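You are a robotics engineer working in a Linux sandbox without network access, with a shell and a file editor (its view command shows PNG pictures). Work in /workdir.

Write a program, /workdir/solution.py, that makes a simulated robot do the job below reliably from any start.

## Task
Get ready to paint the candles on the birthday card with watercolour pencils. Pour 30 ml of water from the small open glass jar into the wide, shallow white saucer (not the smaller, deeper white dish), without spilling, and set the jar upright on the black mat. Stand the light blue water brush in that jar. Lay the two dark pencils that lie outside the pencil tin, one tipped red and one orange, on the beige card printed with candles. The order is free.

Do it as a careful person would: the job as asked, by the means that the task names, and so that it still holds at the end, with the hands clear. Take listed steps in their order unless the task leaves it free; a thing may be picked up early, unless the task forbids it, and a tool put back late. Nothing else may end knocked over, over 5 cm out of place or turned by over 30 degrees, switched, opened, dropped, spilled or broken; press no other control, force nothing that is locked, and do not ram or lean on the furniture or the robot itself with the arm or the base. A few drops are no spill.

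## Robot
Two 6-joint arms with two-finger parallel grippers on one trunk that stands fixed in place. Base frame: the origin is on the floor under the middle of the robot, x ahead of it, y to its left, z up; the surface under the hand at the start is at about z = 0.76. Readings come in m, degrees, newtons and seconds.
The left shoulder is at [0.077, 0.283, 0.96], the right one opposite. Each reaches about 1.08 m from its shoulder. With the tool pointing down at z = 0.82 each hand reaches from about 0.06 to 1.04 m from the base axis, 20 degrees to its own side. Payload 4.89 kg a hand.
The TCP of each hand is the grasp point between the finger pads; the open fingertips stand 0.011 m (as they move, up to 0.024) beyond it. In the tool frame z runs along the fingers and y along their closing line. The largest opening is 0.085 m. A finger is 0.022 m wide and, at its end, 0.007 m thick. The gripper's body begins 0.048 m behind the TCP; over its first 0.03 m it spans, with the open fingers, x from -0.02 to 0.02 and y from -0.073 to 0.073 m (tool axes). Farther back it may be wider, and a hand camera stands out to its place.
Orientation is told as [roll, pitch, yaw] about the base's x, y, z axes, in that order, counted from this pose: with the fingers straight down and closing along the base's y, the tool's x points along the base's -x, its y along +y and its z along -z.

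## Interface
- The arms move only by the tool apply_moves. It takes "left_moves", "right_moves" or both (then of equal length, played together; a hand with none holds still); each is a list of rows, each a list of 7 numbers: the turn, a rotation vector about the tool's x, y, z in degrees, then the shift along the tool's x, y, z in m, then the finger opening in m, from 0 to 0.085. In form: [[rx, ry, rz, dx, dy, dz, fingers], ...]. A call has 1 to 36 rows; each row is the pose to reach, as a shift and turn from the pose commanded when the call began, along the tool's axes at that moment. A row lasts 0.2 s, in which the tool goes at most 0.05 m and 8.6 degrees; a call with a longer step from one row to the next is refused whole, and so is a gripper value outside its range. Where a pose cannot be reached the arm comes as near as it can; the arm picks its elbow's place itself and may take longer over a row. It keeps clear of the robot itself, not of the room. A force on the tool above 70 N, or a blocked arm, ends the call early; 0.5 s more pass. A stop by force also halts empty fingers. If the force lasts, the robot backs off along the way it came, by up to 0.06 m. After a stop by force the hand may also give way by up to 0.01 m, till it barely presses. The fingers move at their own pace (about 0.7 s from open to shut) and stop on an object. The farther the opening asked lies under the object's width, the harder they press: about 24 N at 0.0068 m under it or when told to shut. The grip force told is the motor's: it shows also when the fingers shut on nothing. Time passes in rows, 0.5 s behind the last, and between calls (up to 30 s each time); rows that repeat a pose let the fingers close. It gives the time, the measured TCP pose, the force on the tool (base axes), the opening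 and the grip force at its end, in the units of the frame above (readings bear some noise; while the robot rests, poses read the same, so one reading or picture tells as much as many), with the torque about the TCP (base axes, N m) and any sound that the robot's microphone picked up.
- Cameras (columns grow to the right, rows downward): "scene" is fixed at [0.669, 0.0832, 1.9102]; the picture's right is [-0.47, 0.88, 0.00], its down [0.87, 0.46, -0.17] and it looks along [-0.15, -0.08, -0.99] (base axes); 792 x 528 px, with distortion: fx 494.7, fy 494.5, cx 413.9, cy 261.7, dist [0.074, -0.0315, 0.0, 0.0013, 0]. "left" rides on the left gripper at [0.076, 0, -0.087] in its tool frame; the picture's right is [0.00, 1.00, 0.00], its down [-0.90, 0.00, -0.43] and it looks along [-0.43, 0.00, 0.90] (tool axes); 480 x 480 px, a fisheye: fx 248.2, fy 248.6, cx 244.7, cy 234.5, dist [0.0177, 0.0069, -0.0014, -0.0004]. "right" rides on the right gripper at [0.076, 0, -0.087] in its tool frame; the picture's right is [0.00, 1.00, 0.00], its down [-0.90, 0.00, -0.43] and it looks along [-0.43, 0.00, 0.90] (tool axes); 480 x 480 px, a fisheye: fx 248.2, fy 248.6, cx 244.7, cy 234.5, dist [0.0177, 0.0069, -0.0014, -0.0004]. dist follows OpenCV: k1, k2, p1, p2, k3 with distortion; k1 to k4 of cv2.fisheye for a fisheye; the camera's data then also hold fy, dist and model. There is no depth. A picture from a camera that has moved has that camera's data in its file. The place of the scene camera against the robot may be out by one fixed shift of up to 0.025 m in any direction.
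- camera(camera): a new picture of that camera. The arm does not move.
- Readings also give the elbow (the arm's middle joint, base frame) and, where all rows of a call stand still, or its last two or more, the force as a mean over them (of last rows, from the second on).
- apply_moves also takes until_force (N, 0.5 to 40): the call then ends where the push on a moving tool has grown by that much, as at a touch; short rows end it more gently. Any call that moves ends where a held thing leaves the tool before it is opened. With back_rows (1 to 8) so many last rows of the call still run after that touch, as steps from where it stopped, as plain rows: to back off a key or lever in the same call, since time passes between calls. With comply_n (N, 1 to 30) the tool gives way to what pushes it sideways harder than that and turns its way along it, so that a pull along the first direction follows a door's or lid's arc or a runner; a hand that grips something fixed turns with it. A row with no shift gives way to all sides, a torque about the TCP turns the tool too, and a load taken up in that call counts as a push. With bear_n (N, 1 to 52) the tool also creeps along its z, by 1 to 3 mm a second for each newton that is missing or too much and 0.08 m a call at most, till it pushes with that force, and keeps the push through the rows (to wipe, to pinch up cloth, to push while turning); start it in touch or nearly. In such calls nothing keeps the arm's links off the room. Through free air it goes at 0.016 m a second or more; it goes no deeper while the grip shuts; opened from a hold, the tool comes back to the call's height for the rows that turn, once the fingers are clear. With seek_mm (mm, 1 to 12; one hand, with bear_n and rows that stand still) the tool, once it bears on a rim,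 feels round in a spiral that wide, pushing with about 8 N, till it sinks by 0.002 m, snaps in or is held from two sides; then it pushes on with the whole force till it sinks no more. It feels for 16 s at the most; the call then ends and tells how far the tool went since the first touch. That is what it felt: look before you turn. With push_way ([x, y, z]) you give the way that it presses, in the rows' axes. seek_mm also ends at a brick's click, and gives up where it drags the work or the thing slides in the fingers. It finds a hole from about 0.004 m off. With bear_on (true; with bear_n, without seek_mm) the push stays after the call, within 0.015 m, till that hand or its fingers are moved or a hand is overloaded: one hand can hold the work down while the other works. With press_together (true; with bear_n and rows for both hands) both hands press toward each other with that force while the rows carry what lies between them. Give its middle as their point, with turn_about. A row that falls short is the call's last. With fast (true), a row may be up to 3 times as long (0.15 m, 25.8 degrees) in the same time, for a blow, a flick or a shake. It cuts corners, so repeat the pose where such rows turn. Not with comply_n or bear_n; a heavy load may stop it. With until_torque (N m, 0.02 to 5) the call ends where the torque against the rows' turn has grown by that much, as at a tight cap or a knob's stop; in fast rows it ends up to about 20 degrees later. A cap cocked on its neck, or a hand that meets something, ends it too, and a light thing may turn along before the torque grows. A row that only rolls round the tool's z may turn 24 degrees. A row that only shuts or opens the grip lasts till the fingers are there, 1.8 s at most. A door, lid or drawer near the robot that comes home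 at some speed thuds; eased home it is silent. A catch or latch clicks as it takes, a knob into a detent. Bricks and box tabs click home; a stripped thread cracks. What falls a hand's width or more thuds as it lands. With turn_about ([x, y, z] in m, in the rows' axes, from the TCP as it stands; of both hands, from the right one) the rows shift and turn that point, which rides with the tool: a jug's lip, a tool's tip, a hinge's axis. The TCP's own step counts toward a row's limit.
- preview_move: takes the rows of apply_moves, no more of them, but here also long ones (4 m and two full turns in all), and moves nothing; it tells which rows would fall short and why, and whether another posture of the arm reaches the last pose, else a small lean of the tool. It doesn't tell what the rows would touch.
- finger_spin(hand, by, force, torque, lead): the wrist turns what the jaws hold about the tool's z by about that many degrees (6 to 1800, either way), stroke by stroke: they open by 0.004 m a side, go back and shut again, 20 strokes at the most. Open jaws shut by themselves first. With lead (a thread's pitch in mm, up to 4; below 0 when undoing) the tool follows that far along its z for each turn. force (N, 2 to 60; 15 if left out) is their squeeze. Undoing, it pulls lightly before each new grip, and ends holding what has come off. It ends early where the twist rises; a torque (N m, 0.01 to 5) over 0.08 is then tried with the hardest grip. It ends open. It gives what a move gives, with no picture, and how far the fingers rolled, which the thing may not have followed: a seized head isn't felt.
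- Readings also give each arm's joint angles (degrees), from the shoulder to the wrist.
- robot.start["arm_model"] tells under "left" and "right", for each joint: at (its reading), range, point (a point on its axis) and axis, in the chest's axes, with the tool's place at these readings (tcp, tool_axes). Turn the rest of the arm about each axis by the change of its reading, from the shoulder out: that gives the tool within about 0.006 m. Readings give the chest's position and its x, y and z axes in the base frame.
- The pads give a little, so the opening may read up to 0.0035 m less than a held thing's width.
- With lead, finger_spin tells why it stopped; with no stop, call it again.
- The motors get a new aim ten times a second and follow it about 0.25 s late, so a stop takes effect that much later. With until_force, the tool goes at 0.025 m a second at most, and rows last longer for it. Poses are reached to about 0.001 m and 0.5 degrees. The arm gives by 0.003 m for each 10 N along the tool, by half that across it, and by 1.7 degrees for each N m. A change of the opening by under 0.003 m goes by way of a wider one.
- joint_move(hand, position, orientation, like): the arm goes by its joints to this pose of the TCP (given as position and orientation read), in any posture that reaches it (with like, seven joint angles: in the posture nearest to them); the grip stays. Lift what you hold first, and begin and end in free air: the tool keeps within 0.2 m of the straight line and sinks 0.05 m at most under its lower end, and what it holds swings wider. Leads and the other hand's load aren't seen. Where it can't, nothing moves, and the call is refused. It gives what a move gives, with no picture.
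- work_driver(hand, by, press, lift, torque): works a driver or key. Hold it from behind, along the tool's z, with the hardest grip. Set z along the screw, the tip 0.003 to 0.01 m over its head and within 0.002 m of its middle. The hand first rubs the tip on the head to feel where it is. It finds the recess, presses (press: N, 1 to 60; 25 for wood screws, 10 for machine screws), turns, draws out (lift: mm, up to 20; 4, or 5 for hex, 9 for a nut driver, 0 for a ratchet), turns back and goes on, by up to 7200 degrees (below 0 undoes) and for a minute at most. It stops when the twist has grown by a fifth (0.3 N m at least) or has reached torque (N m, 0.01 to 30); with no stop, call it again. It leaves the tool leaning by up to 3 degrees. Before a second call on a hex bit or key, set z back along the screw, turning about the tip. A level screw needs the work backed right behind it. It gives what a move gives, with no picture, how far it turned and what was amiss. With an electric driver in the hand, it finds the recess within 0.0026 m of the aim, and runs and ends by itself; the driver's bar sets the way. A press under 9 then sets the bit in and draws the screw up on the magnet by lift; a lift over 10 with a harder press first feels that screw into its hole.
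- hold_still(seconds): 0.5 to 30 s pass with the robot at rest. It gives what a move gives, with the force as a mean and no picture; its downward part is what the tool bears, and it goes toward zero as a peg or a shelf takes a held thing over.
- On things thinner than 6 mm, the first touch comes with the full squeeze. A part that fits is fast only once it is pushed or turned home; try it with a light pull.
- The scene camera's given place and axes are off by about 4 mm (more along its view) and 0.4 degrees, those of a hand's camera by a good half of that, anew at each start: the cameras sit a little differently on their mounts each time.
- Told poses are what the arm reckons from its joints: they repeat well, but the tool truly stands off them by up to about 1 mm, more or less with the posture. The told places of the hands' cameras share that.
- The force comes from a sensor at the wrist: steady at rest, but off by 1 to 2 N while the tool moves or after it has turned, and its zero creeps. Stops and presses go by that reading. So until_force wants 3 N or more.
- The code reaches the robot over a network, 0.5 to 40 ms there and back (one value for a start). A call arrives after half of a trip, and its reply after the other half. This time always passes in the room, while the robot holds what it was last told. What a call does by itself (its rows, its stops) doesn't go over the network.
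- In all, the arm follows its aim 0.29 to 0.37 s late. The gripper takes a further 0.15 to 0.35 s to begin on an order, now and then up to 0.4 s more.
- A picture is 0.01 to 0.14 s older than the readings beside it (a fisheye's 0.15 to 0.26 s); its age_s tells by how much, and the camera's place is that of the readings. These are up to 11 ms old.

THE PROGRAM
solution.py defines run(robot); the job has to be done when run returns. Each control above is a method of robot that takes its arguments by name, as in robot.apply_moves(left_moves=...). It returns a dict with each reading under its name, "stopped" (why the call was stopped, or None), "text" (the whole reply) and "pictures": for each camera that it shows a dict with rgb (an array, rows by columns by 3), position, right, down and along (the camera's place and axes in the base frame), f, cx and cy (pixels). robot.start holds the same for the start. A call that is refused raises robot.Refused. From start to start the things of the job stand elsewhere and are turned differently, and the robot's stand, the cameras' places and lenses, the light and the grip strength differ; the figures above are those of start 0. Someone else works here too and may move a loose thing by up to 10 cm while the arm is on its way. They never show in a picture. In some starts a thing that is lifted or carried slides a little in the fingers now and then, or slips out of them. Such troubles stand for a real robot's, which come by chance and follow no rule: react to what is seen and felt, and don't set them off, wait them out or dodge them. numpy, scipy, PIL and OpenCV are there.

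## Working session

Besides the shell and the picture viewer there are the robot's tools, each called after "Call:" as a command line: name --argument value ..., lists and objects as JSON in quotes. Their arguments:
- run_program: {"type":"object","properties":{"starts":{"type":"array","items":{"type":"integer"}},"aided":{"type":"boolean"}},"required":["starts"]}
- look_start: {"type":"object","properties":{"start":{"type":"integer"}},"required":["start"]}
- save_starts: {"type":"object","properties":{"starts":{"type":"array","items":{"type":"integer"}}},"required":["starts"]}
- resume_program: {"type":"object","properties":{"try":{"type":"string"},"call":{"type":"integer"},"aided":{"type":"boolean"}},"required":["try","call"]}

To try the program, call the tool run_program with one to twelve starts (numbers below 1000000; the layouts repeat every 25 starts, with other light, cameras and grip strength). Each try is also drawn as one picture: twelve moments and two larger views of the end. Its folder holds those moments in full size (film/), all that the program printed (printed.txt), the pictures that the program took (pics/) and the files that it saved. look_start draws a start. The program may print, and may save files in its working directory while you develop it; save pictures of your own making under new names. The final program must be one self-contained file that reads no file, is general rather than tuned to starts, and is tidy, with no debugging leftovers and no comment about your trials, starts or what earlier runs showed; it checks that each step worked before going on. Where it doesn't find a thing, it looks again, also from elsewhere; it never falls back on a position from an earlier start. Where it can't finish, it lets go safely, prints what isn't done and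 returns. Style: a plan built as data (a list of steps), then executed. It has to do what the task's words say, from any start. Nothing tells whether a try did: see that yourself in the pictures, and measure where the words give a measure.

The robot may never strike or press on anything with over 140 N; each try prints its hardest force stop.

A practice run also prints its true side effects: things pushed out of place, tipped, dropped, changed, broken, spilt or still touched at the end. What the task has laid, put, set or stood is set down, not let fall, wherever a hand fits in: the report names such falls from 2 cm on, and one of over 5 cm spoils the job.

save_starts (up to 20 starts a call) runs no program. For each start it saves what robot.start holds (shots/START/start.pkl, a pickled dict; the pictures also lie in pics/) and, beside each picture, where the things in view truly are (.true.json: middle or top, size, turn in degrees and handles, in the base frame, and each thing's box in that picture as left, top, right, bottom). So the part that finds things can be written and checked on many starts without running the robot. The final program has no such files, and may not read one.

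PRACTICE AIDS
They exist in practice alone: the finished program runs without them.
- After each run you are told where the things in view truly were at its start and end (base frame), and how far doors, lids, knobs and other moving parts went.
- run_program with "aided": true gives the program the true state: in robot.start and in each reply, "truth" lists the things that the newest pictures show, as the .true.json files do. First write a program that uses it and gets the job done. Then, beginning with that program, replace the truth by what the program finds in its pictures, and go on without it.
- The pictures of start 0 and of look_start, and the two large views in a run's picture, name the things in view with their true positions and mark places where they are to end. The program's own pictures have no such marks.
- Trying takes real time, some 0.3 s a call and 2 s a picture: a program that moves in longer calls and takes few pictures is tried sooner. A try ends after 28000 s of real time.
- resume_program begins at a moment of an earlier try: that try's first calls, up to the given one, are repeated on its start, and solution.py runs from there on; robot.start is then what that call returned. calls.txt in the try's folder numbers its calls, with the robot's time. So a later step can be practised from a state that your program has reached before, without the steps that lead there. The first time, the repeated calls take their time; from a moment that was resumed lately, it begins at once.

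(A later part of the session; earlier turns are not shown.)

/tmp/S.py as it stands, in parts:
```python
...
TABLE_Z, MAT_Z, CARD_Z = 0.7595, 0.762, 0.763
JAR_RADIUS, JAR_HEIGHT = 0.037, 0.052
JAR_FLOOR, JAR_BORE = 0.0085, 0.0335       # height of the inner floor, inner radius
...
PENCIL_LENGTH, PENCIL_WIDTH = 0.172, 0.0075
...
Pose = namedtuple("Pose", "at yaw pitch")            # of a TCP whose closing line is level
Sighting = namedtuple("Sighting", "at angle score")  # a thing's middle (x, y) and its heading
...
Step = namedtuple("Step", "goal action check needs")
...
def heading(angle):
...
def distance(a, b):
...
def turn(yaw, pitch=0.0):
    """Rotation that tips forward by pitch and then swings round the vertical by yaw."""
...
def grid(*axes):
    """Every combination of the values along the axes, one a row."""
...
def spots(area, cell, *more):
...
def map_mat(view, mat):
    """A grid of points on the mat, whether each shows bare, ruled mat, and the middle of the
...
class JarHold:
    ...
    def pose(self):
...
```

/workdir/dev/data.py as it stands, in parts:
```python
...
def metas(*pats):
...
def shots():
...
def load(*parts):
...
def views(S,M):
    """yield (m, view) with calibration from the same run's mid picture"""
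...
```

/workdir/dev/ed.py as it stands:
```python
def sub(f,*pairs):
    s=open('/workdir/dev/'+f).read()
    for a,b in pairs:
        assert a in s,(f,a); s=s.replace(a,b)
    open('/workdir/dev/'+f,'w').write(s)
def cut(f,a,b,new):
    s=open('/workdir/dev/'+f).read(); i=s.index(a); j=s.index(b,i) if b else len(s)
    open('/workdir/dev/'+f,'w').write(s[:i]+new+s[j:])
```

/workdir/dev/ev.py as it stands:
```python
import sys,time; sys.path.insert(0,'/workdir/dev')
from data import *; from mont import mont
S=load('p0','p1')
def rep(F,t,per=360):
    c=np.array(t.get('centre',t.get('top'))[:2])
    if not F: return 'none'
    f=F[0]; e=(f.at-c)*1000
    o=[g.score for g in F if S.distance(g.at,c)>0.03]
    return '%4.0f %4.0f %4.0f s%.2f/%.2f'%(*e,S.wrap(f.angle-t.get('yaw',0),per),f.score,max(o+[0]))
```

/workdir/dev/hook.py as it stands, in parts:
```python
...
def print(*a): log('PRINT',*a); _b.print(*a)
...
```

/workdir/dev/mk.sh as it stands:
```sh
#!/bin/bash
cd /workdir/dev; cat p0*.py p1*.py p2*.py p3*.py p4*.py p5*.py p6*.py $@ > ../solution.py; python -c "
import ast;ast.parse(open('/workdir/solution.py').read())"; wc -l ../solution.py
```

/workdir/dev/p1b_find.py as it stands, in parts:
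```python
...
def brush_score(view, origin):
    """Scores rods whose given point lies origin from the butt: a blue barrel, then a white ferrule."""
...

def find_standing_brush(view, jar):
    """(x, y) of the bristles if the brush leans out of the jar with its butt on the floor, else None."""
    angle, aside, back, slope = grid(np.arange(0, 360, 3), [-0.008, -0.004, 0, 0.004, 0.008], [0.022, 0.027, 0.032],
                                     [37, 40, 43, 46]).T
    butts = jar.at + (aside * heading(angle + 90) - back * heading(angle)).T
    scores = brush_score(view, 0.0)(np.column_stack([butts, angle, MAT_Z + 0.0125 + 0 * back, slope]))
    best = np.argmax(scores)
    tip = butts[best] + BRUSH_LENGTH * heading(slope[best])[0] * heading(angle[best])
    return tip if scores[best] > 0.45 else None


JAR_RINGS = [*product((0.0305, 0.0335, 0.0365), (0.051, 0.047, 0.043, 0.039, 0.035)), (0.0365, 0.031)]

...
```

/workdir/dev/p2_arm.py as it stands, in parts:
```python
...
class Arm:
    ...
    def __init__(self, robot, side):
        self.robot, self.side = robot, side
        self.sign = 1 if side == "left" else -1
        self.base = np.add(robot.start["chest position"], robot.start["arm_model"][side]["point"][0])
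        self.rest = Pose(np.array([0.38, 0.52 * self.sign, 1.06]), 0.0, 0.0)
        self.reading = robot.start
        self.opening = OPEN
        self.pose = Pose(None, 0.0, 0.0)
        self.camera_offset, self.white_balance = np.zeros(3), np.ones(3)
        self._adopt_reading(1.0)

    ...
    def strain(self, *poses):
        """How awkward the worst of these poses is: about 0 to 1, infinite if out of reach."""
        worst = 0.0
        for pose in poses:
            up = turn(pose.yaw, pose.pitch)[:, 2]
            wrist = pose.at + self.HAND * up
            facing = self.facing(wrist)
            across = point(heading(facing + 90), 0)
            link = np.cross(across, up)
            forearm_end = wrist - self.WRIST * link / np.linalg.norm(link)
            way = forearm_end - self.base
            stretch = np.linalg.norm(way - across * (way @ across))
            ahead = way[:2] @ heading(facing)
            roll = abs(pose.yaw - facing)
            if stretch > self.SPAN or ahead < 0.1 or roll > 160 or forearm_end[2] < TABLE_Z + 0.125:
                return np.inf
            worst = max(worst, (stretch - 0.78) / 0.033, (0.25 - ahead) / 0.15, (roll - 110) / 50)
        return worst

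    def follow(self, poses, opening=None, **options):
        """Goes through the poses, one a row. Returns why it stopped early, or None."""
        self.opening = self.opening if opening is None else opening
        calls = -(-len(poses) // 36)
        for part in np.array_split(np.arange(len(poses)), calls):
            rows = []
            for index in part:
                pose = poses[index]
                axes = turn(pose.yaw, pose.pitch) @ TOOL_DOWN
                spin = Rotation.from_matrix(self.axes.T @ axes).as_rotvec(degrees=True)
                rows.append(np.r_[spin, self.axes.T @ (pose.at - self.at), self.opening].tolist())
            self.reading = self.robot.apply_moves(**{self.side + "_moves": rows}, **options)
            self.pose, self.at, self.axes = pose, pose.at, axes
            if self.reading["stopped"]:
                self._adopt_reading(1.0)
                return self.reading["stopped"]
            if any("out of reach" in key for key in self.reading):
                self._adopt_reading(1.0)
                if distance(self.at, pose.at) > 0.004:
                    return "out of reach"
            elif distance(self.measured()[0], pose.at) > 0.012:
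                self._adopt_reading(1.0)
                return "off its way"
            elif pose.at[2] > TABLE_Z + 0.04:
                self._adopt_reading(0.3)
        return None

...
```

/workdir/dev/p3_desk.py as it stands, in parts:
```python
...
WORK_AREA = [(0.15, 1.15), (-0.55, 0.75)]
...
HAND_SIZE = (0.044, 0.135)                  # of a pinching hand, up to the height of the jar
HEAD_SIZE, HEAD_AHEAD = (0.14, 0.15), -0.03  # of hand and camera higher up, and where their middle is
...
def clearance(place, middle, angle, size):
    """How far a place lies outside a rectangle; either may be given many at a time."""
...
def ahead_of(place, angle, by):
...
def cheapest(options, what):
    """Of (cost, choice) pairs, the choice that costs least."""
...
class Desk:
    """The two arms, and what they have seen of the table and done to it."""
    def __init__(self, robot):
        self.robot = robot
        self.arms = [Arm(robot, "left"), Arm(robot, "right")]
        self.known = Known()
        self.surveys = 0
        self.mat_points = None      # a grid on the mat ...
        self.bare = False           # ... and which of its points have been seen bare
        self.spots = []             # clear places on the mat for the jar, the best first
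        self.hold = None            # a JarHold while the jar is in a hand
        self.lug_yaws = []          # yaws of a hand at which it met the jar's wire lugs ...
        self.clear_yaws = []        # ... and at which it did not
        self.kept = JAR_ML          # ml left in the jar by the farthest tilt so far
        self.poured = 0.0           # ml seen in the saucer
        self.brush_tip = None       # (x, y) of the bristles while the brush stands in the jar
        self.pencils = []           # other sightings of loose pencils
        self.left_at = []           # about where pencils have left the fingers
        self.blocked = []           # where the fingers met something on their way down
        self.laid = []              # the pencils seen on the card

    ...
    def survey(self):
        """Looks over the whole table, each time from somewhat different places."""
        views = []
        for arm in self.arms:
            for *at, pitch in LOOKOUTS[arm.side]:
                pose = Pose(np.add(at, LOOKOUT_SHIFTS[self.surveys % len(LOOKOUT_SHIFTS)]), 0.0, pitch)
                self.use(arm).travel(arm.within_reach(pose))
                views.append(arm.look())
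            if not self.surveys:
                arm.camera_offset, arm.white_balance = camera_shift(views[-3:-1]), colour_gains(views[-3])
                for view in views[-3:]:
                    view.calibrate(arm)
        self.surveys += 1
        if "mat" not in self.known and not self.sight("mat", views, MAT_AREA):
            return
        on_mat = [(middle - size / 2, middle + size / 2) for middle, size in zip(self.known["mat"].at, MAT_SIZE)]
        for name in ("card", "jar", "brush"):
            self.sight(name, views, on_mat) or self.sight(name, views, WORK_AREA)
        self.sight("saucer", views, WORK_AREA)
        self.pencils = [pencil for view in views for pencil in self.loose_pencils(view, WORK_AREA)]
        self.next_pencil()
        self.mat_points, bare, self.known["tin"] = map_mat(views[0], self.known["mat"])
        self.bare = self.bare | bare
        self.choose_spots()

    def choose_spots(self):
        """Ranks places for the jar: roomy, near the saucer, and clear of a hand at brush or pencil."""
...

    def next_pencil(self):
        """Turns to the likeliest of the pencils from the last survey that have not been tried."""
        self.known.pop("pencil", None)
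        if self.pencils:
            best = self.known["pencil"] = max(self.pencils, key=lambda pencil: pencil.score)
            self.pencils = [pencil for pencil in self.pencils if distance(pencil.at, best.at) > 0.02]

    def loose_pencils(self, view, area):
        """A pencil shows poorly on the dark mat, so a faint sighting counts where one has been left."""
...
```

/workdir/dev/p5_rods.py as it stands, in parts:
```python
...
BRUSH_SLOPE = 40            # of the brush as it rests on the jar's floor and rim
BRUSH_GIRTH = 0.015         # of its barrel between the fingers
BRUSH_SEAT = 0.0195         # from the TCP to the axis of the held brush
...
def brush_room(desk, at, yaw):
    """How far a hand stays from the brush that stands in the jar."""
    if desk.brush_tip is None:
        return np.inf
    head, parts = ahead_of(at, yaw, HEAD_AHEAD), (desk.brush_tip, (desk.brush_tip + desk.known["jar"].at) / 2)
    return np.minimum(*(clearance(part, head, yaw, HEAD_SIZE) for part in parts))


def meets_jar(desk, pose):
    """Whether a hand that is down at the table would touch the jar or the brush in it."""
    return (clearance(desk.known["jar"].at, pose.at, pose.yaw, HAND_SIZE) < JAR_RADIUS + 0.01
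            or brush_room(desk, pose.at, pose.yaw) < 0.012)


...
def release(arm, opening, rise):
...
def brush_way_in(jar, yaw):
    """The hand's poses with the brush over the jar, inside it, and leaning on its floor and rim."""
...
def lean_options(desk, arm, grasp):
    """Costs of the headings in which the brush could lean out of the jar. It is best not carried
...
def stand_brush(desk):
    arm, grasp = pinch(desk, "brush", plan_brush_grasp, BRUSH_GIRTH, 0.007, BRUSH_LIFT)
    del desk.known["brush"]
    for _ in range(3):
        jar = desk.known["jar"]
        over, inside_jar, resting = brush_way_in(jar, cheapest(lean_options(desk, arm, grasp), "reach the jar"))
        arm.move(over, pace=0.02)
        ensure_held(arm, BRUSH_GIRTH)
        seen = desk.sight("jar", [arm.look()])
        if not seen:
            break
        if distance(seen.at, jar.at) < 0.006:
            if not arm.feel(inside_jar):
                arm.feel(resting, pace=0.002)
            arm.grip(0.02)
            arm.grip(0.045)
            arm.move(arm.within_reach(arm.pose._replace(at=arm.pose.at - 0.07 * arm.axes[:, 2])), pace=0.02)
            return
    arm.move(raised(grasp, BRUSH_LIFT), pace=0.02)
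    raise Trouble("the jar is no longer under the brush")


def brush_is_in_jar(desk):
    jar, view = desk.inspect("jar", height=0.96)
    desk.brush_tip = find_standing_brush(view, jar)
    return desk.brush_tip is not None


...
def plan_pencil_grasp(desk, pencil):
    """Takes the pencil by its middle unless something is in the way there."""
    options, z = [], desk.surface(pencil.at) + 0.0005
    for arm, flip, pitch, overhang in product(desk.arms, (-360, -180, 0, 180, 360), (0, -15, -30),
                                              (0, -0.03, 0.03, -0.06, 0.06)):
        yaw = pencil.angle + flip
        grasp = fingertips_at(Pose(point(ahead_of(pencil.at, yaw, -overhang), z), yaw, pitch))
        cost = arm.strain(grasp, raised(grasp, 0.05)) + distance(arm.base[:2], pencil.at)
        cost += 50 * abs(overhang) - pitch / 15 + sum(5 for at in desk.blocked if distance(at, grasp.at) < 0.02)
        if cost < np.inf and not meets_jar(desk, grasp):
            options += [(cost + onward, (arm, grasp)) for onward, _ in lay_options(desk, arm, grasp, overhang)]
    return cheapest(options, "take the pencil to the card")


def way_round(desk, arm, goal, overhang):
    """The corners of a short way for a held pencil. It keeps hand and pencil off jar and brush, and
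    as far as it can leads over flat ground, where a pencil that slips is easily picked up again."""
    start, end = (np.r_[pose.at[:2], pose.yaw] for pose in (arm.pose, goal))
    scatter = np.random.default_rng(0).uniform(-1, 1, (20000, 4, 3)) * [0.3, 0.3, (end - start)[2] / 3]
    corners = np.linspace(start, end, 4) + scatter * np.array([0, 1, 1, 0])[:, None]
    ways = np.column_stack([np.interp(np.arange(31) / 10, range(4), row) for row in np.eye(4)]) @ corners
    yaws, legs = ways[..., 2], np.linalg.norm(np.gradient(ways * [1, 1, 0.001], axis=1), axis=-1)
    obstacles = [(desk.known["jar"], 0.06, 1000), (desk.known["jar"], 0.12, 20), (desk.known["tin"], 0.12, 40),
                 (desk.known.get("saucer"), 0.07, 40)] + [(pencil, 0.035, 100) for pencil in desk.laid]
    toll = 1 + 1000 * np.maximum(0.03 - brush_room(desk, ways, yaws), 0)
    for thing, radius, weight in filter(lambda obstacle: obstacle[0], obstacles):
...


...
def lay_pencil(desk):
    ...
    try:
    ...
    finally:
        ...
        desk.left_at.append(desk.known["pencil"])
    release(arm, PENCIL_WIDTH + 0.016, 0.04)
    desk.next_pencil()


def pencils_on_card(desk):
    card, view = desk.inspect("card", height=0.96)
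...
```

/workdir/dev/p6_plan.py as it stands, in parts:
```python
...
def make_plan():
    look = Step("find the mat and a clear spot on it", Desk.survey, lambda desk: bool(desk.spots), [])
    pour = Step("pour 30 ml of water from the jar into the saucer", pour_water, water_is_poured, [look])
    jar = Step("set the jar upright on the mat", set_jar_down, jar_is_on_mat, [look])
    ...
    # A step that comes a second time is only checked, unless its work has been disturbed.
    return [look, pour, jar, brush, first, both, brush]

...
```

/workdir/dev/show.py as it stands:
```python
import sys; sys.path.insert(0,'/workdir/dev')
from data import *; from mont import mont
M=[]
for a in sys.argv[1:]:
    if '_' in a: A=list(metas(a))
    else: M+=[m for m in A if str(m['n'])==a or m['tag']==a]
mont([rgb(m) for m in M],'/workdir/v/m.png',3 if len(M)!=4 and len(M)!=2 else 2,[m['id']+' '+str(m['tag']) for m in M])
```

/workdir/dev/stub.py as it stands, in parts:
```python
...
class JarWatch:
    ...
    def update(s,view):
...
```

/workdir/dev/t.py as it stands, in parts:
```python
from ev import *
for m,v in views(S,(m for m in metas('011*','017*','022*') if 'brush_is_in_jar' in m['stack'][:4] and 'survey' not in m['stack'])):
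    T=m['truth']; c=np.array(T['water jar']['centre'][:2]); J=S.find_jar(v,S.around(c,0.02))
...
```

```bash
cd /workdir/dev; python - <<'E'
from data import *
for m in metas('01*_start19','022_start44','017_start44'):
    if 'lay_pencil' in m['stack'] and 'approach' in m['stack'][:3]:
        c=m['cam']; print(m['id'],c,m['reading'][c+'_position'],m['reading'][c+'_orientation'],m['reading'][c+'_joint angles'])
st=pickle.load(open('/workdir/shots/19/start.pkl','rb')); print(st['arm_model'])
for i,m in enumerate(shots()):
    if m['cam']=='scene': print(i//3,[(m['truth'][k]['centre'][:2],m['truth'][k]['yaw']) for k in ('scarlet pencil','orange pencil') if k in m['truth']], m['truth']['craft mat']['top'][:2])
E
cat /workdir/runs/023_start44/calls.txt | sed -n 200,210p
```

```text
017s19:107 left [0.3591, 0.034, 0.9138] [0.3, 0.0, -19.8] [36.4, 6.8, 0.0, 118.4, 125.1, 90.3, 16.6]
017s19:109 left [0.3604, 0.0322, 0.8338] [-0.2, 0.1, -20.8] [36.2, 15.3, 0.0, 123.2, 138.6, 89.8, 15.5]
017s19:125 left [0.6694, 0.2804, 1.0793] [-0.3, -20.2, 0.1] [0.5, 7.7, 0.0, 98.5, 126.4, 89.9, 0.5]
017s19:127 left [0.8503, 0.2805, 0.9998] [0.1, -24.8, 0.0] [0.5, 33.1, 0.0, 77.6, 135.5, 90.3, 0.4]
017s19:129 left [0.5197, 0.46, 1.0397] [0.0, -0.4, 0.0] [-21.9, -5.2, 0.0, 110.3, 105.4, 89.8, -21.9]
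017s19:132 right [0.6702, -0.03, 1.0799] [0.0, -19.9, -0.2] [24.7, 22.6, 0.0, 78.6, 119.4, 98.3, 23.6]
017s19:134 right [0.8505, 0.0497, 1.0006] [0.1, -25.0, 0.0] [25.0, 53.0, 0.0, 42.1, 118.1, 100.2, 22.9]
017s19:136 right [0.5198, -0.0002, 1.0394] [0.0, 0.1, -0.1] [29.9, 17.2, 0.0, 85.3, 102.4, 89.9, 30.0]
017s19:140 left [0.6356, 0.0571, 0.9161] [0.0, 0.3, 1.6] [20.8, 30.3, 0.0, 85.2, 115.2, 89.9, 22.5]
017s19:142 left [0.6328, 0.0601, 0.8366] [-0.1, -0.2, 3.3] [20.7, 35.1, 0.0, 90.8, 126.1, 90.0, 23.9]
022s44:182 left [0.3659, 0.0358, 0.9132] [0.1, 0.3, -20.1] [35.7, 7.2, 0.0, 117.9, 124.8, 90.1, 15.6]
022s44:184 left [0.3625, 0.0316, 0.8339] [-0.1, 0.0, -21.5] [36.2, 15.5, 0.0, 122.9, 138.4, 89.9, 14.8]
022s44:202 left [0.5536, 0.0498, 0.9166] [-0.2, -0.1, -3.5] [24.3, 22.3, 0.0, 97.5, 119.9, 89.9, 20.8]
022s44:204 left [0.5543, 0.0499, 0.8368] [-0.1, 0.1, -1.9] [24.3, 28.7, 0.0, 101.6, 130.3, 89.9, 22.4]
022s44:217 left [0.554, 0.0501, 0.9164] [0.1, 0.0, -0.5] [24.3, 22.4, 0.0, 97.3, 119.7, 90.1, 23.8]
022s44:219 left [0.5509, 0.0503, 0.836] [0.2, 0.2, -1.0] [24.4, 28.5, 0.0, 102.0, 130.4, 90.1, 23.4]
022s44:232 left [0.5542, 0.0503, 0.9163] [0.2, 0.1, -1.1] [24.3, 22.5, 0.0, 97.2, 119.6, 90.1, 23.2]
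022s44:234 left [0.5528, 0.0472, 0.8364] [-0.2, 0.0, -3.9] [24.5, 28.8, 0.0, 101.7, 130.6, 89.8, 20.6]
022s44:247 left [0.5475, 0.0507, 0.9161] [-0.1, 0.2, -0.8] [24.4, 21.8, 0.0, 98.2, 119.9, 89.9, 23.6]
022s44:249 left [0.5516, 0.0497, 0.8363] [0.0, 0.2, -0.8] [24.4, 28.6, 0.0, 102.0, 130.3, 89.9, 23.5]
022s44:262 left [0.5506, 0.0509, 0.9164] [0.0, 0.0, -0.5] [24.4, 22.0, 0.0, 97.9, 120.0, 90.0, 23.9]
022s44:264 left [0.5515, 0.0498, 0.8361] [-0.3, 0.1, -1.0] [24.3, 28.5, 0.0, 102.1, 130.6, 89.7, 23.3]
{'left': {'at': [-8.27, 9.87, 0.0, 86.16, 96.0, 89.99, -8.29], 'range': [[-170.0, 170.0], [-95.0, 112.0], [0.0, 0.0], [2.0, 164.0], [-66.0, 273.0], [-170.0, 170.0], [-175.0, 175.0]], 'point': [[0.06, 0.42, 0.0], [0.0799, 0.2834, 0.0], [0.0799, 0.2834, 0.0], [0.1331, 0.4236, 0.4187], [0.5189, 0.4797, 0.3775], [0.5372, 0.354, 0.3775], [0.6361, 0.3683, 0.2775]], 'axis': [[0.0, 0.0, -1.0], [-0.1439, 0.9896, 0.0], [0.0, 0.0, 0.0], [-0.1439, 0.9896, 0.0], [0.1439, -0.9896, 0.0], [0.9896, 0.1439, -0.0005], [0.0005, 0.0002, 1.0]], 'slides': [False, False, False, False, False, False, False], 'tcp': [0.636, 0.3683, 0.1354], 'tool_axes': [[-1.0, 0.0003, 0.0005], [0.0003, 1.0, -0.0002], [-0.0005, -0.0002, -1.0]]}, 'right': {'at': [16.84, 7.57, 0.0, 87.72, 95.37, 89.95, 16.88], 'range': [[-170.0, 170.0], [-95.0, 112.0], [0.0, 0.0], [2.0, 164.0], [-66.0, 273.0], [-170.0, 170.0], [-175.0, 175.0]], 'point': [[0.06, -0.42, 0.0], [0.02, -0.2879, 0.0], [0.02, -0.2879, 0.0], [0.1116, -0.3971, 0.4213], [0.4852, -0.284, 0.3851], [0.4484, -0.1625, 0.3851], [0.5442, -0.1334, 0.2853]], 'axis': [[0.0, 0.0, 1.0], [-0.2897, 0.9571, 0.0], [0.0, 0.0, 0.0], [-0.2897, 0.9571, 0.0], [0.2897, -0.9571, 0.0], [-0.9571, -0.2897, -0.0014], [0.0011, 0.0013, -1.0]], 'slides': [False, False, False, False, False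, False, False], 'tcp': [0.5443, -0.1332, 0.1432], 'tool_axes': [[-1.0, 0.0008, -0.0011], [0.0008, 1.0, 0.0013], [0.0011, 0.0013, -1.0]]}}
0 [([0.397, 0.289], -60.0), ([0.403, -0.167], -86.0)] [0.838, 0.137]
1 [([0.415, 0.183], -76.0), ([0.531, -0.062], -38.0)] [0.838, 0.287]
2 [([0.347, 0.187], 85.0), ([0.481, 0.042], 52.0)] [0.838, 0.187]
3 [([0.443, 0.263], -160.0), ([0.471, -0.266], 173.0)] [0.838, 0.137]
4 [([0.432, 0.389], 146.0), ([0.463, -0.288], 93.0)] [0.838, 0.137]
5 [([0.343, 0.221], 158.0), ([0.341, -0.211], 8.0)] [0.788, 0.187]
6 [([0.364, 0.072], -63.0), ([0.513, -0.273], -100.0)] [0.838, 0.137]
7 [([0.364, 0.308], -21.0), ([0.32, 0.029], -76.0)] [0.788, 0.087]
8 [([0.375, 0.459], -24.0), ([0.398, -0.165], -178.0)] [0.738, 0.138]
9 [([0.33, 0.353], -97.0), ([0.359, -0.109], 175.0)] [0.738, 0.237]
10 [([0.416, 0.224], 163.0), ([0.41, 0.06], -169.0)] [0.838, 0.187]
11 [([0.471, 0.576], 108.0), ([0.441, 0.28], -1.0)] [0.788, 0.237]
12 [([0.455, 0.367], 16.0), ([0.46, 0.089], 82.0)] [0.788, 0.187]
13 [([0.474, 0.273], -7.0), ([0.618, -0.27], -108.0)] [0.888, 0.137]
14 [([0.407, 0.346], 172.0), ([0.479, 0.107], 142.0)] [0.788, 0.188]
15 [([0.435, 0.27], 70.0), ([0.57, -0.092], 83.0)] [0.888, 0.137]
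16 [([0.678, 0.25], -95.0), ([0.478, -0.069], -95.0)] [0.938, 0.187]
17 [([0.284, 0.207], 104.0), ([0.222, 0.025], 106.0)] [0.688, 0.237]
18 [([0.356, 0.457], -102.0), ([0.512, -0.049], -143.0)] [0.838, 0.237]
19 [([0.234, 0.236], 78.0), ([0.364, 0.032], 159.0)] [0.688, 0.137]
200 305.7 s apply_moves
201 308.0 s apply_moves
202 308.0 s camera
203 309.1 s apply_moves
204 309.1 s camera
205 313.8 s apply_moves
206 319.3 s apply_moves
207 323.3 s apply_moves
208 323.3 s camera
209 327.3 s apply_moves
210 331.2 s apply_moves
```

```bash
cd /workdir/dev; python - <<'E'
from ed import *
sub('p2_arm.py',
("""        self.pose = Pose(None, 0.0, 0.0)
""","""        self.pose = Pose(None, 0.0, 0.0)
        self.missed = []        # poses that turned out to be out of reach
"""),
("""            worst = max(worst, (stretch - 0.78) / 0.033, (0.25 - ahead) / 0.15, (roll - 110) / 50)
""","""            other_arm = distance(wrist[:2], self.base[:2] * [1, -1])
            misses = sum(distance(pose.at, miss.at) < 0.15 and distance(pose[1:], miss[1:]) < 12
                         for miss in self.missed)
            worst = max(worst, (stretch - 0.78) / 0.033, (0.25 - ahead) / 0.15, (roll - 110) / 50,
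                        (0.36 - other_arm) / 0.04, 5 * misses)
"""),
("""                if distance(self.at, pose.at) > 0.004:
""","""                if distance(self.at, pose.at) > 0.004:
                    self.missed.append(poses[-1])
"""))
sub('p3_desk.py',
("""        self.pencils = [pencil for view in views for pencil in self.loose_pencils(view, WORK_AREA)]
        self.next_pencil()
        self.mat_points, bare, self.known["tin"] = map_mat(views[0], self.known["mat"])
        self.bare = self.bare | bare
        self.choose_spots()
""","""        self.pencils = [pencil for view in views for pencil in self.loose_pencils(view, WORK_AREA)]
        self.known.pop("pencil", None)
        self.mat_points, bare, self.known["tin"] = map_mat(views[0], self.known["mat"])
        self.bare = self.bare | bare
        self.choose_spots()
        self.next_pencil()
"""),
('''    def next_pencil(self):
        """Turns to the likeliest of the pencils from the last survey that have not been tried."""
''','''    def crowds_spot(self, pencil):
        return any(distance(pencil.at, spot) < 0.14 for spot in self.spots[:1])

    def next_pencil(self):
        """Turns to another pencil from the last survey: one by the jar's spot, else the likeliest."""
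'''),
("key=lambda pencil: pencil.score)\n            self.pencils","key=lambda pencil: self.crowds_spot(pencil) + pencil.score)\n            self.pencils"))
sub('p5_rods.py',
("""    return (clearance(desk.known["jar"].at, pose.at, pose.yaw, HAND_SIZE) < JAR_RADIUS + 0.01
            or brush_room(desk, pose.at, pose.yaw) < 0.012)
""","""    knuckles = pose.at + 0.02 * turn(pose.yaw, pose.pitch)[:, 2]
    return (clearance(desk.known["jar"].at, knuckles, pose.yaw, HAND_SIZE) < JAR_RADIUS + 0.01
            or brush_room(desk, knuckles, pose.yaw) < 0.012)
"""),
("(0, -0.03, 0.03, -0.06, 0.06)","(0, -0.035, 0.035, -0.065, 0.065)"),
("""                 (desk.known.get("saucer"), 0.07, 40)] + [(pencil, 0.035, 100) for pencil in desk.laid]
""","""                 (desk.known.get("saucer"), 0.07, 40), (desk.known.get("brush"), 0.08, 100),
                 *((pencil, 0.035, 100) for pencil in desk.laid)]
"""),
('''def pencils_on_card(desk):''','''def spot_has_room(desk):
    return "pencil" not in desk.known or not desk.crowds_spot(desk.known["pencil"])


def pencils_on_card(desk):'''),
("""    release(arm, PENCIL_WIDTH + 0.016, 0.04)
""","""    release(arm, PENCIL_WIDTH + 0.016, 0.04)
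    desk.laid.append(desk.known["pencil"])
"""))
sub('p6_plan.py',
("""    pour = Step(""","""    room = Step("begin with any pencil that lies close to that spot", lay_pencil, spot_has_room, [look])
    pour = Step("""),
("[look, pour, jar,","[look, room, pour, jar,"))
E
cat > t_map.py <<'E'
import sys,time; sys.path.insert(0,'/workdir/dev')
from data import *
S=load('p0','p1','p2','p3','p4','p5','p6')
st=pickle.load(open(f'/workdir/shots/19/start.pkl','rb'))
desk=S.Desk(types.SimpleNamespace(start=st)); sg=lambda x,y,a=0:S.Sighting(np.array([x,y]),a,1)
desk.known.update(mat=sg(.688,.187),card=sg(.7,.135,11),jar=sg(.526,.26)); desk.brush_tip=S.ahead_of(desk.known['jar'].at,-100,0.092)
for x in (0.42,0.36,0.3,0.25,0.2):
    out=[]
    for y in np.arange(0.6,-0.45,-0.1):
        s=''
        for a in (0,45,90,135):
            try:
                arm,g=S.plan_pencil_grasp(desk,sg(x,y,a)); c=arm.side[0]; s+=c if g.pitch==0 and S.distance(g.at[:2],[x,y])<0.01 else c.upper()
            except S.Trouble: s+='#'
        out.append(s)
    print('%.2f'%x,*out)
E
python t_map.py
```

```text
0.42 llll llll llll lLLl lLll llll llrl rrrr rrrr rrrr rrrr
0.36 llll llll llll llll llll llll llrl rrrr rrrr rrrr rrrr
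0.30 llll llll llll llll llll llll llrl rrrr rrrr rrrr rrrr
0.25 llll LLRL LrLL LLLL llll llll llrl rrrr rrrr RRRR RRRl
0.20 LLLL LLRL LrrL RrLL llll llll llrl rrrr rrrr LRRl RRll
```

```bash
cd /workdir/dev; sed -i "s/metas('011\*','017\*','022\*')/metas('022_start44','023*')/" t.py; head -8 t.py > t_sb.py; python t_sb.py; python show.py 022_start44 359 023_start30 190 192 205 209 231
```

```text
(no output)
```

View /workdir/v/m.png

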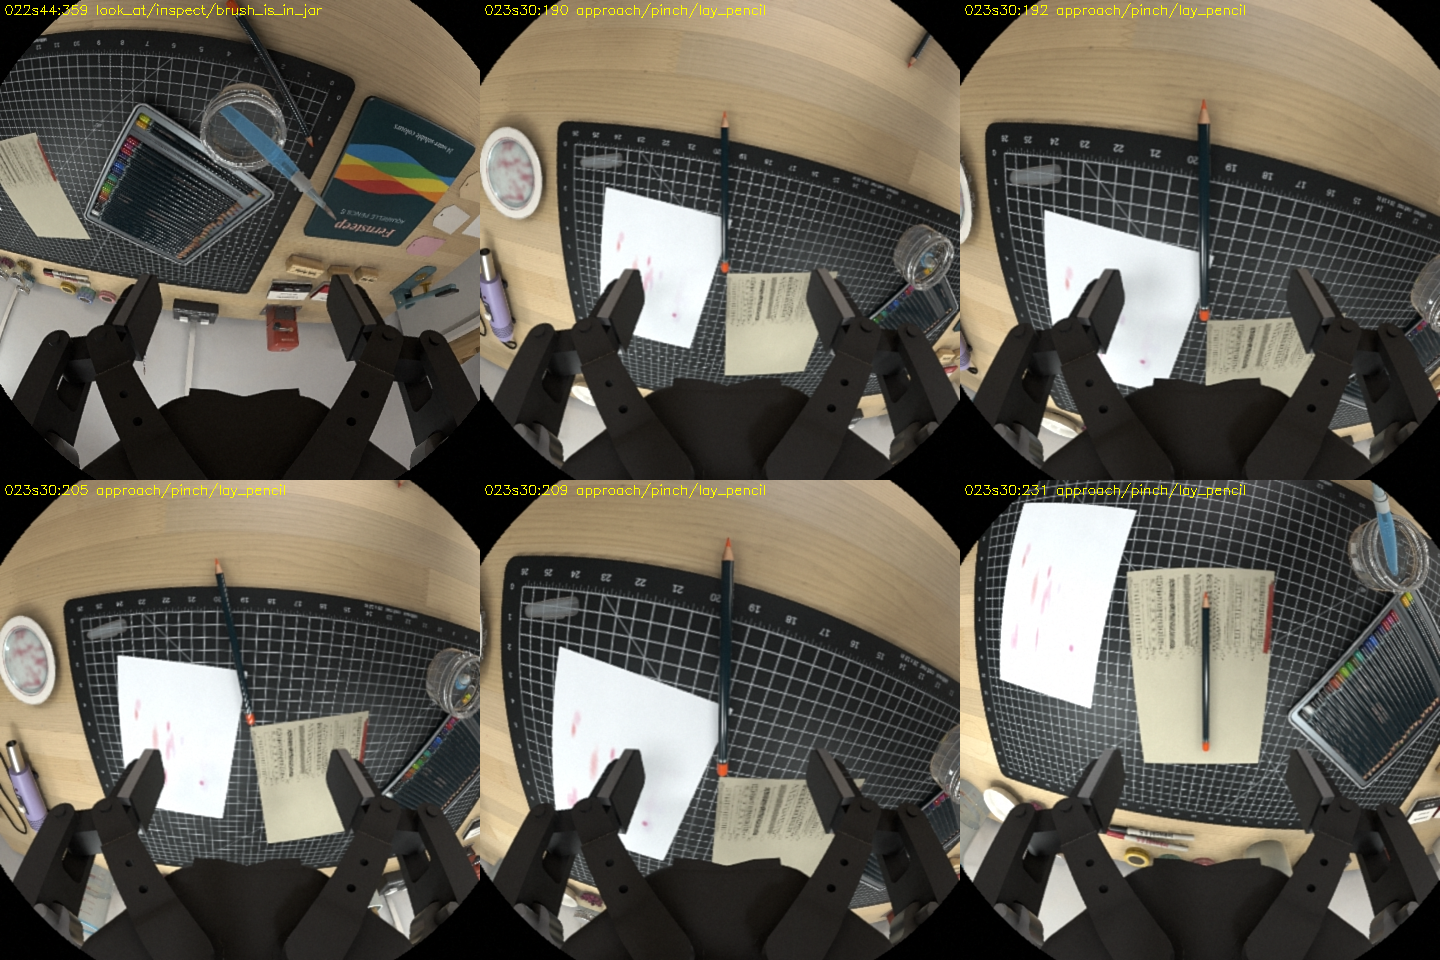

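```bash
cd /workdir/dev; head -9 t.py > t_sb.py; python t_sb.py
```

```text
022s44:359 IN 0.84 213.0 76 jar 0.49
023s27:185 IN 0.95 252.0 -104 jar 0.42
023s27:270 IN 0.96 252.0 -104 jar 0.43
023s29:175 IN 0.97 249.0 -106 jar 0.38
023s29:260 IN 0.97 249.0 -106 jar 0.42
023s30:165 IN 0.96 246.0 -107 jar 0.44
023s30:268 IN 0.97 246.0 -107 jar 0.45
023s34:151 IN 0.94 249.0 -106 jar 0.49
023s34:236 IN 0.96 249.0 -106 jar 0.45
023s35:162 IN 0.97 246.0 -104 jar 0.48
023s35:247 IN 0.97 246.0 -104 jar 0.38
023s36:187 IN 0.88 255.0 -104 jar 0.39
023s36:272 IN 0.87 264.0 -104 jar 0.39
023s41:151 IN 0.97 246.0 -104 jar 0.42
023s41:167 IN 0.97 249.0 -104 jar 0.41
023s44:158 IN 0.94 255.0 -96 jar 0.40
023s44:223 IN 0.94 255.0 -96 jar 0.32
```

```bash
cd /workdir/dev; python - <<'E'
from ed import *
cut('p1b_find.py','def find_standing_brush','JAR_RINGS =','''def brush_stands_in(view, jar):
    """Whether the brush leans out of the jar with its butt on the floor."""
    angle, aside, back, z, slope = grid(np.arange(0, 360, 3), np.arange(-2, 3) * 0.004, [0.022, 0.027, 0.032],
                                        [MAT_Z + JAR_FLOOR + 0.004], [37, 40, 43, 46]).T
    butts = jar.at + (aside * heading(angle + 90) - back * heading(angle)).T
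    return brush_score(view, 0.0)(np.column_stack([butts, angle, z, slope])).max() > 0.45


''')
sub('p3_desk.py',("self.brush_tip = None       # (x, y) of the bristles while the brush stands in the jar","self.lean = None            # heading of the bristles while the brush stands in the jar"))
cut('p5_rods.py','    if desk.brush_tip is None:\n        return np.inf','def meets_jar','''    if desk.lean is None:
        return np.inf
    parts = [ahead_of(desk.known["jar"].at, desk.lean, out) for out in (BRUSH_JUT / 2, BRUSH_JUT)]
    return np.minimum(*(clearance(part, ahead_of(at, yaw, HEAD_AHEAD), yaw, HEAD_SIZE) for part in parts))


''')
sub('p5_rods.py',("desk.brush_tip is None","desk.lean is None"),
("BRUSH_GIRTH = ","BRUSH_JUT = 0.092           # from the jar's axis to the bristles of the brush in it\nBRUSH_GIRTH = "),
("""        jar = desk.known["jar"]
        over, inside_jar, resting = brush_way_in(jar, cheapest(lean_options(desk, arm, grasp), "reach the jar"))
""","""        jar, desk.lean = desk.known["jar"], cheapest(lean_options(desk, arm, grasp), "reach the jar")
        over, inside_jar, resting = brush_way_in(jar, desk.lean)
"""),
("""    desk.brush_tip = find_standing_brush(view, jar)
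    return desk.brush_tip is not None
""","""    if not brush_stands_in(view, jar):
        desk.lean = None
    return desk.lean is not None
"""))
E
grep -n brush_tip p*.py
cat > t_moved.py <<'E'
from data import *
for d in sorted(sum((glob.glob('/workdir/runs/'+p) for p in sys.argv[1:]),[])):
    M=list(metas(os.path.basename(d))); last={}; out=[]
    for m in M:
        for k,t in m['truth'].items():
            if k not in m.get('fresh',[k]): continue
            c=np.array(t.get('centre') or t['top'])
            if k in last and last[k] is not None and np.linalg.norm(c-last[k][0])>0.004:
                out.append('%s@%d-%d %s %.0f'%(k.split()[-1][:4] if 'pencil' not in k else k[:4],last[k][1],m['n'],str(m['tag']).split('/')[0][:8],1000*np.linalg.norm(c-last[k][0]))); last[k]=None
            elif last.get(k,0) is not None: last[k]=(c,m['n'])
    if M: print(d[14:],' | '.join(out))
E
python t_moved.py '009*' '01*' '02*'
```

```text
009_start1 
009_start9 
010_start9 jar@24-26 check 24 | scar@99-107 lay_penc 468 | oran@133-141 lay_penc 498 | card@141-146 look_at 7 | brus@153-159 stand_br 63
011_start1 jar@26-28 check 22 | scar@104-112 lay_penc 440 | oran@124-132 lay_penc 448 | brus@144-150 stand_br 65
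011_start10 jar@24-26 check 22 | scar@93-101 lay_penc 452 | oran@113-121 lay_penc 448 | brus@133-139 stand_br 65
011_start16 jar@24-26 check 22 | scar@101-109 lay_penc 287 | oran@121-129 lay_penc 507 | brus@141-147 stand_br 66
011_start17 jar@26-28 check 23 | oran@108-116 lay_penc 501 | scar@128-136 lay_penc 412 | brus@148-154 stand_br 64
011_start2 jar@33-35 check 23 | oran@110-118 lay_penc 384 | scar@130-138 lay_penc 502 | brus@150-156 stand_br 65
011_start4 jar@24-26 check 22 | scar@101-109 lay_penc 532 | oran@121-129 lay_penc 549 | brus@141-147 stand_br 65
012_start28 jar@31-33 check 23
012_start31 
012_start36 jar@32-34 check 23
012_start37 jar@22-24 check 23
012_start38 jar@22-24 check 23
012_start43 
013_start28 jar@30-35 check 22
013_start31 jar@31-36 check 22
013_start36 jar@31-36 check 23
013_start37 jar@20-25 check 24
013_start38 jar@20-25 check 23
013_start43 jar@20-25 check 23
017_start11 jar@31-36 check 24 | scar@115-129 look_at 463 | oran@148-156 lay_penc 381 | brus@191-203 look_at 93
017_start12 jar@20-25 check 22 | oran@103-117 look_at 168 | scar@136-144 lay_penc 430
017_start13 jar@20-25 check 23 | scar@99-113 look_at 298 | oran@132-140 lay_penc 471 | brus@304-317 look_at 25
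017_start14 jar@20-25 check 24 | scar@103-117 look_at 210 | oran@136-144 lay_penc 327 | brus@212-225 look_at 28
017_start18 jar@20-25 check 23 | oran@140-154 look_at 288 | scar@173-181 lay_penc 578 | brus@261-274 look_at 19
017_start19 jar@21-26 check 22 | oran@109-123 look_at 270 | brus@179-192 look_at 72
017_start3 jar@30-35 check 23 | oran@111-125 look_at 350 | scar@144-152 lay_penc 458 | brus@284-297 look_at 69
017_start6 jar@31-36 check 24 | oran@154-168 look_at 402 | scar@187-195 lay_penc 490 | brus@229-242 look_at 32
022_start25 jar@20-25 check 24 | scar@103-118 look_at 358 | oran@169-184 look_at 393 | card@189-198 carry_pe 5 | brus@212-226 look_at 17
022_start27 jar@30-35 check 23 | oran@113-128 look_at 205 | scar@151-160 carry_pe 514
022_start29 jar@20-25 check 23 | oran@103-118 look_at 454 | scar@144-159 look_at 322 | brus@216-229 look_at 251
022_start30 jar@20-25 check 23 | scar@95-110 look_at 311 | oran@189-204 look_at 490
022_start32 jar@20-25 check 23 | scar@95-110 look_at 246 | oran@136-151 look_at 374 | brus@179-192 look_at 92
022_start40 jar@20-25 check 23 | oran@105-120 look_at 190 | brus@142-151 carry_pe 6 | scar@163-178 look_at 290
022_start41 jar@20-25 check 22 | sauc@76-85 approach 6 | scar@494-509 look_at 208
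022_start44 jar@21-26 check 23 | oran@184-199 look_at 187 | brus@283-297 look_at 56
023_start27 jar@30-35 check 22 | brus@113-127 look_at 24 | oran@192-207 look_at 142 | scar@234-248 look_at 14
023_start29 jar@20-25 check 23 | brus@103-117 look_at 29 | oran@182-197 look_at 191 | scar@224-238 look_at 96
023_start30 jar@20-25 check 23 | brus@93-107 look_at 33 | oran@172-187 look_at 363 | scar@251-261 carry_pe 453
023_start34 jar@20-25 check 23 | brus@101-115 look_at 14 | oran@158-173 look_at 252 | scar@200-214 look_at 56
023_start35 jar@20-25 check 23 | brus@91-104 look_at 39 | scar@169-184 look_at 268 | oran@211-225 look_at 10
023_start36 jar@31-36 check 23 | brus@117-131 look_at 24 | oran@194-209 look_at 127 | scar@236-250 look_at 21
023_start41 jar@20-25 check 22 | brus@103-116 look_at 63
023_start44 jar@21-26 check 22 | brus@109-123 look_at 12 | oran@165-180 look_at 191
```

```bash
cd /workdir/dev; python - <<'E'
from data import *
SH={i//3:m['truth'] for i,m in enumerate(shots()) if m['cam']=='scene'}
for d in sorted(glob.glob('/workdir/runs/0*')):
    M=list(metas(os.path.basename(d)))
    if len(M)<6: continue
    T=SH[int(d.split('start')[1])%25]
    o=[(k,round(1000*np.linalg.norm(np.subtract(t.get('centre') or t['top'],T[k].get('centre') or T[k]['top'])))) for k,t in M[5]['truth'].items() if k in T]
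    o=[x for x in o if x[1]>3]
    if o: print(d[14:],M[5]['tag'],o)
E
cd /workdir; dev/mk.sh hook.py
```

```text
1444 ../solution.py
```

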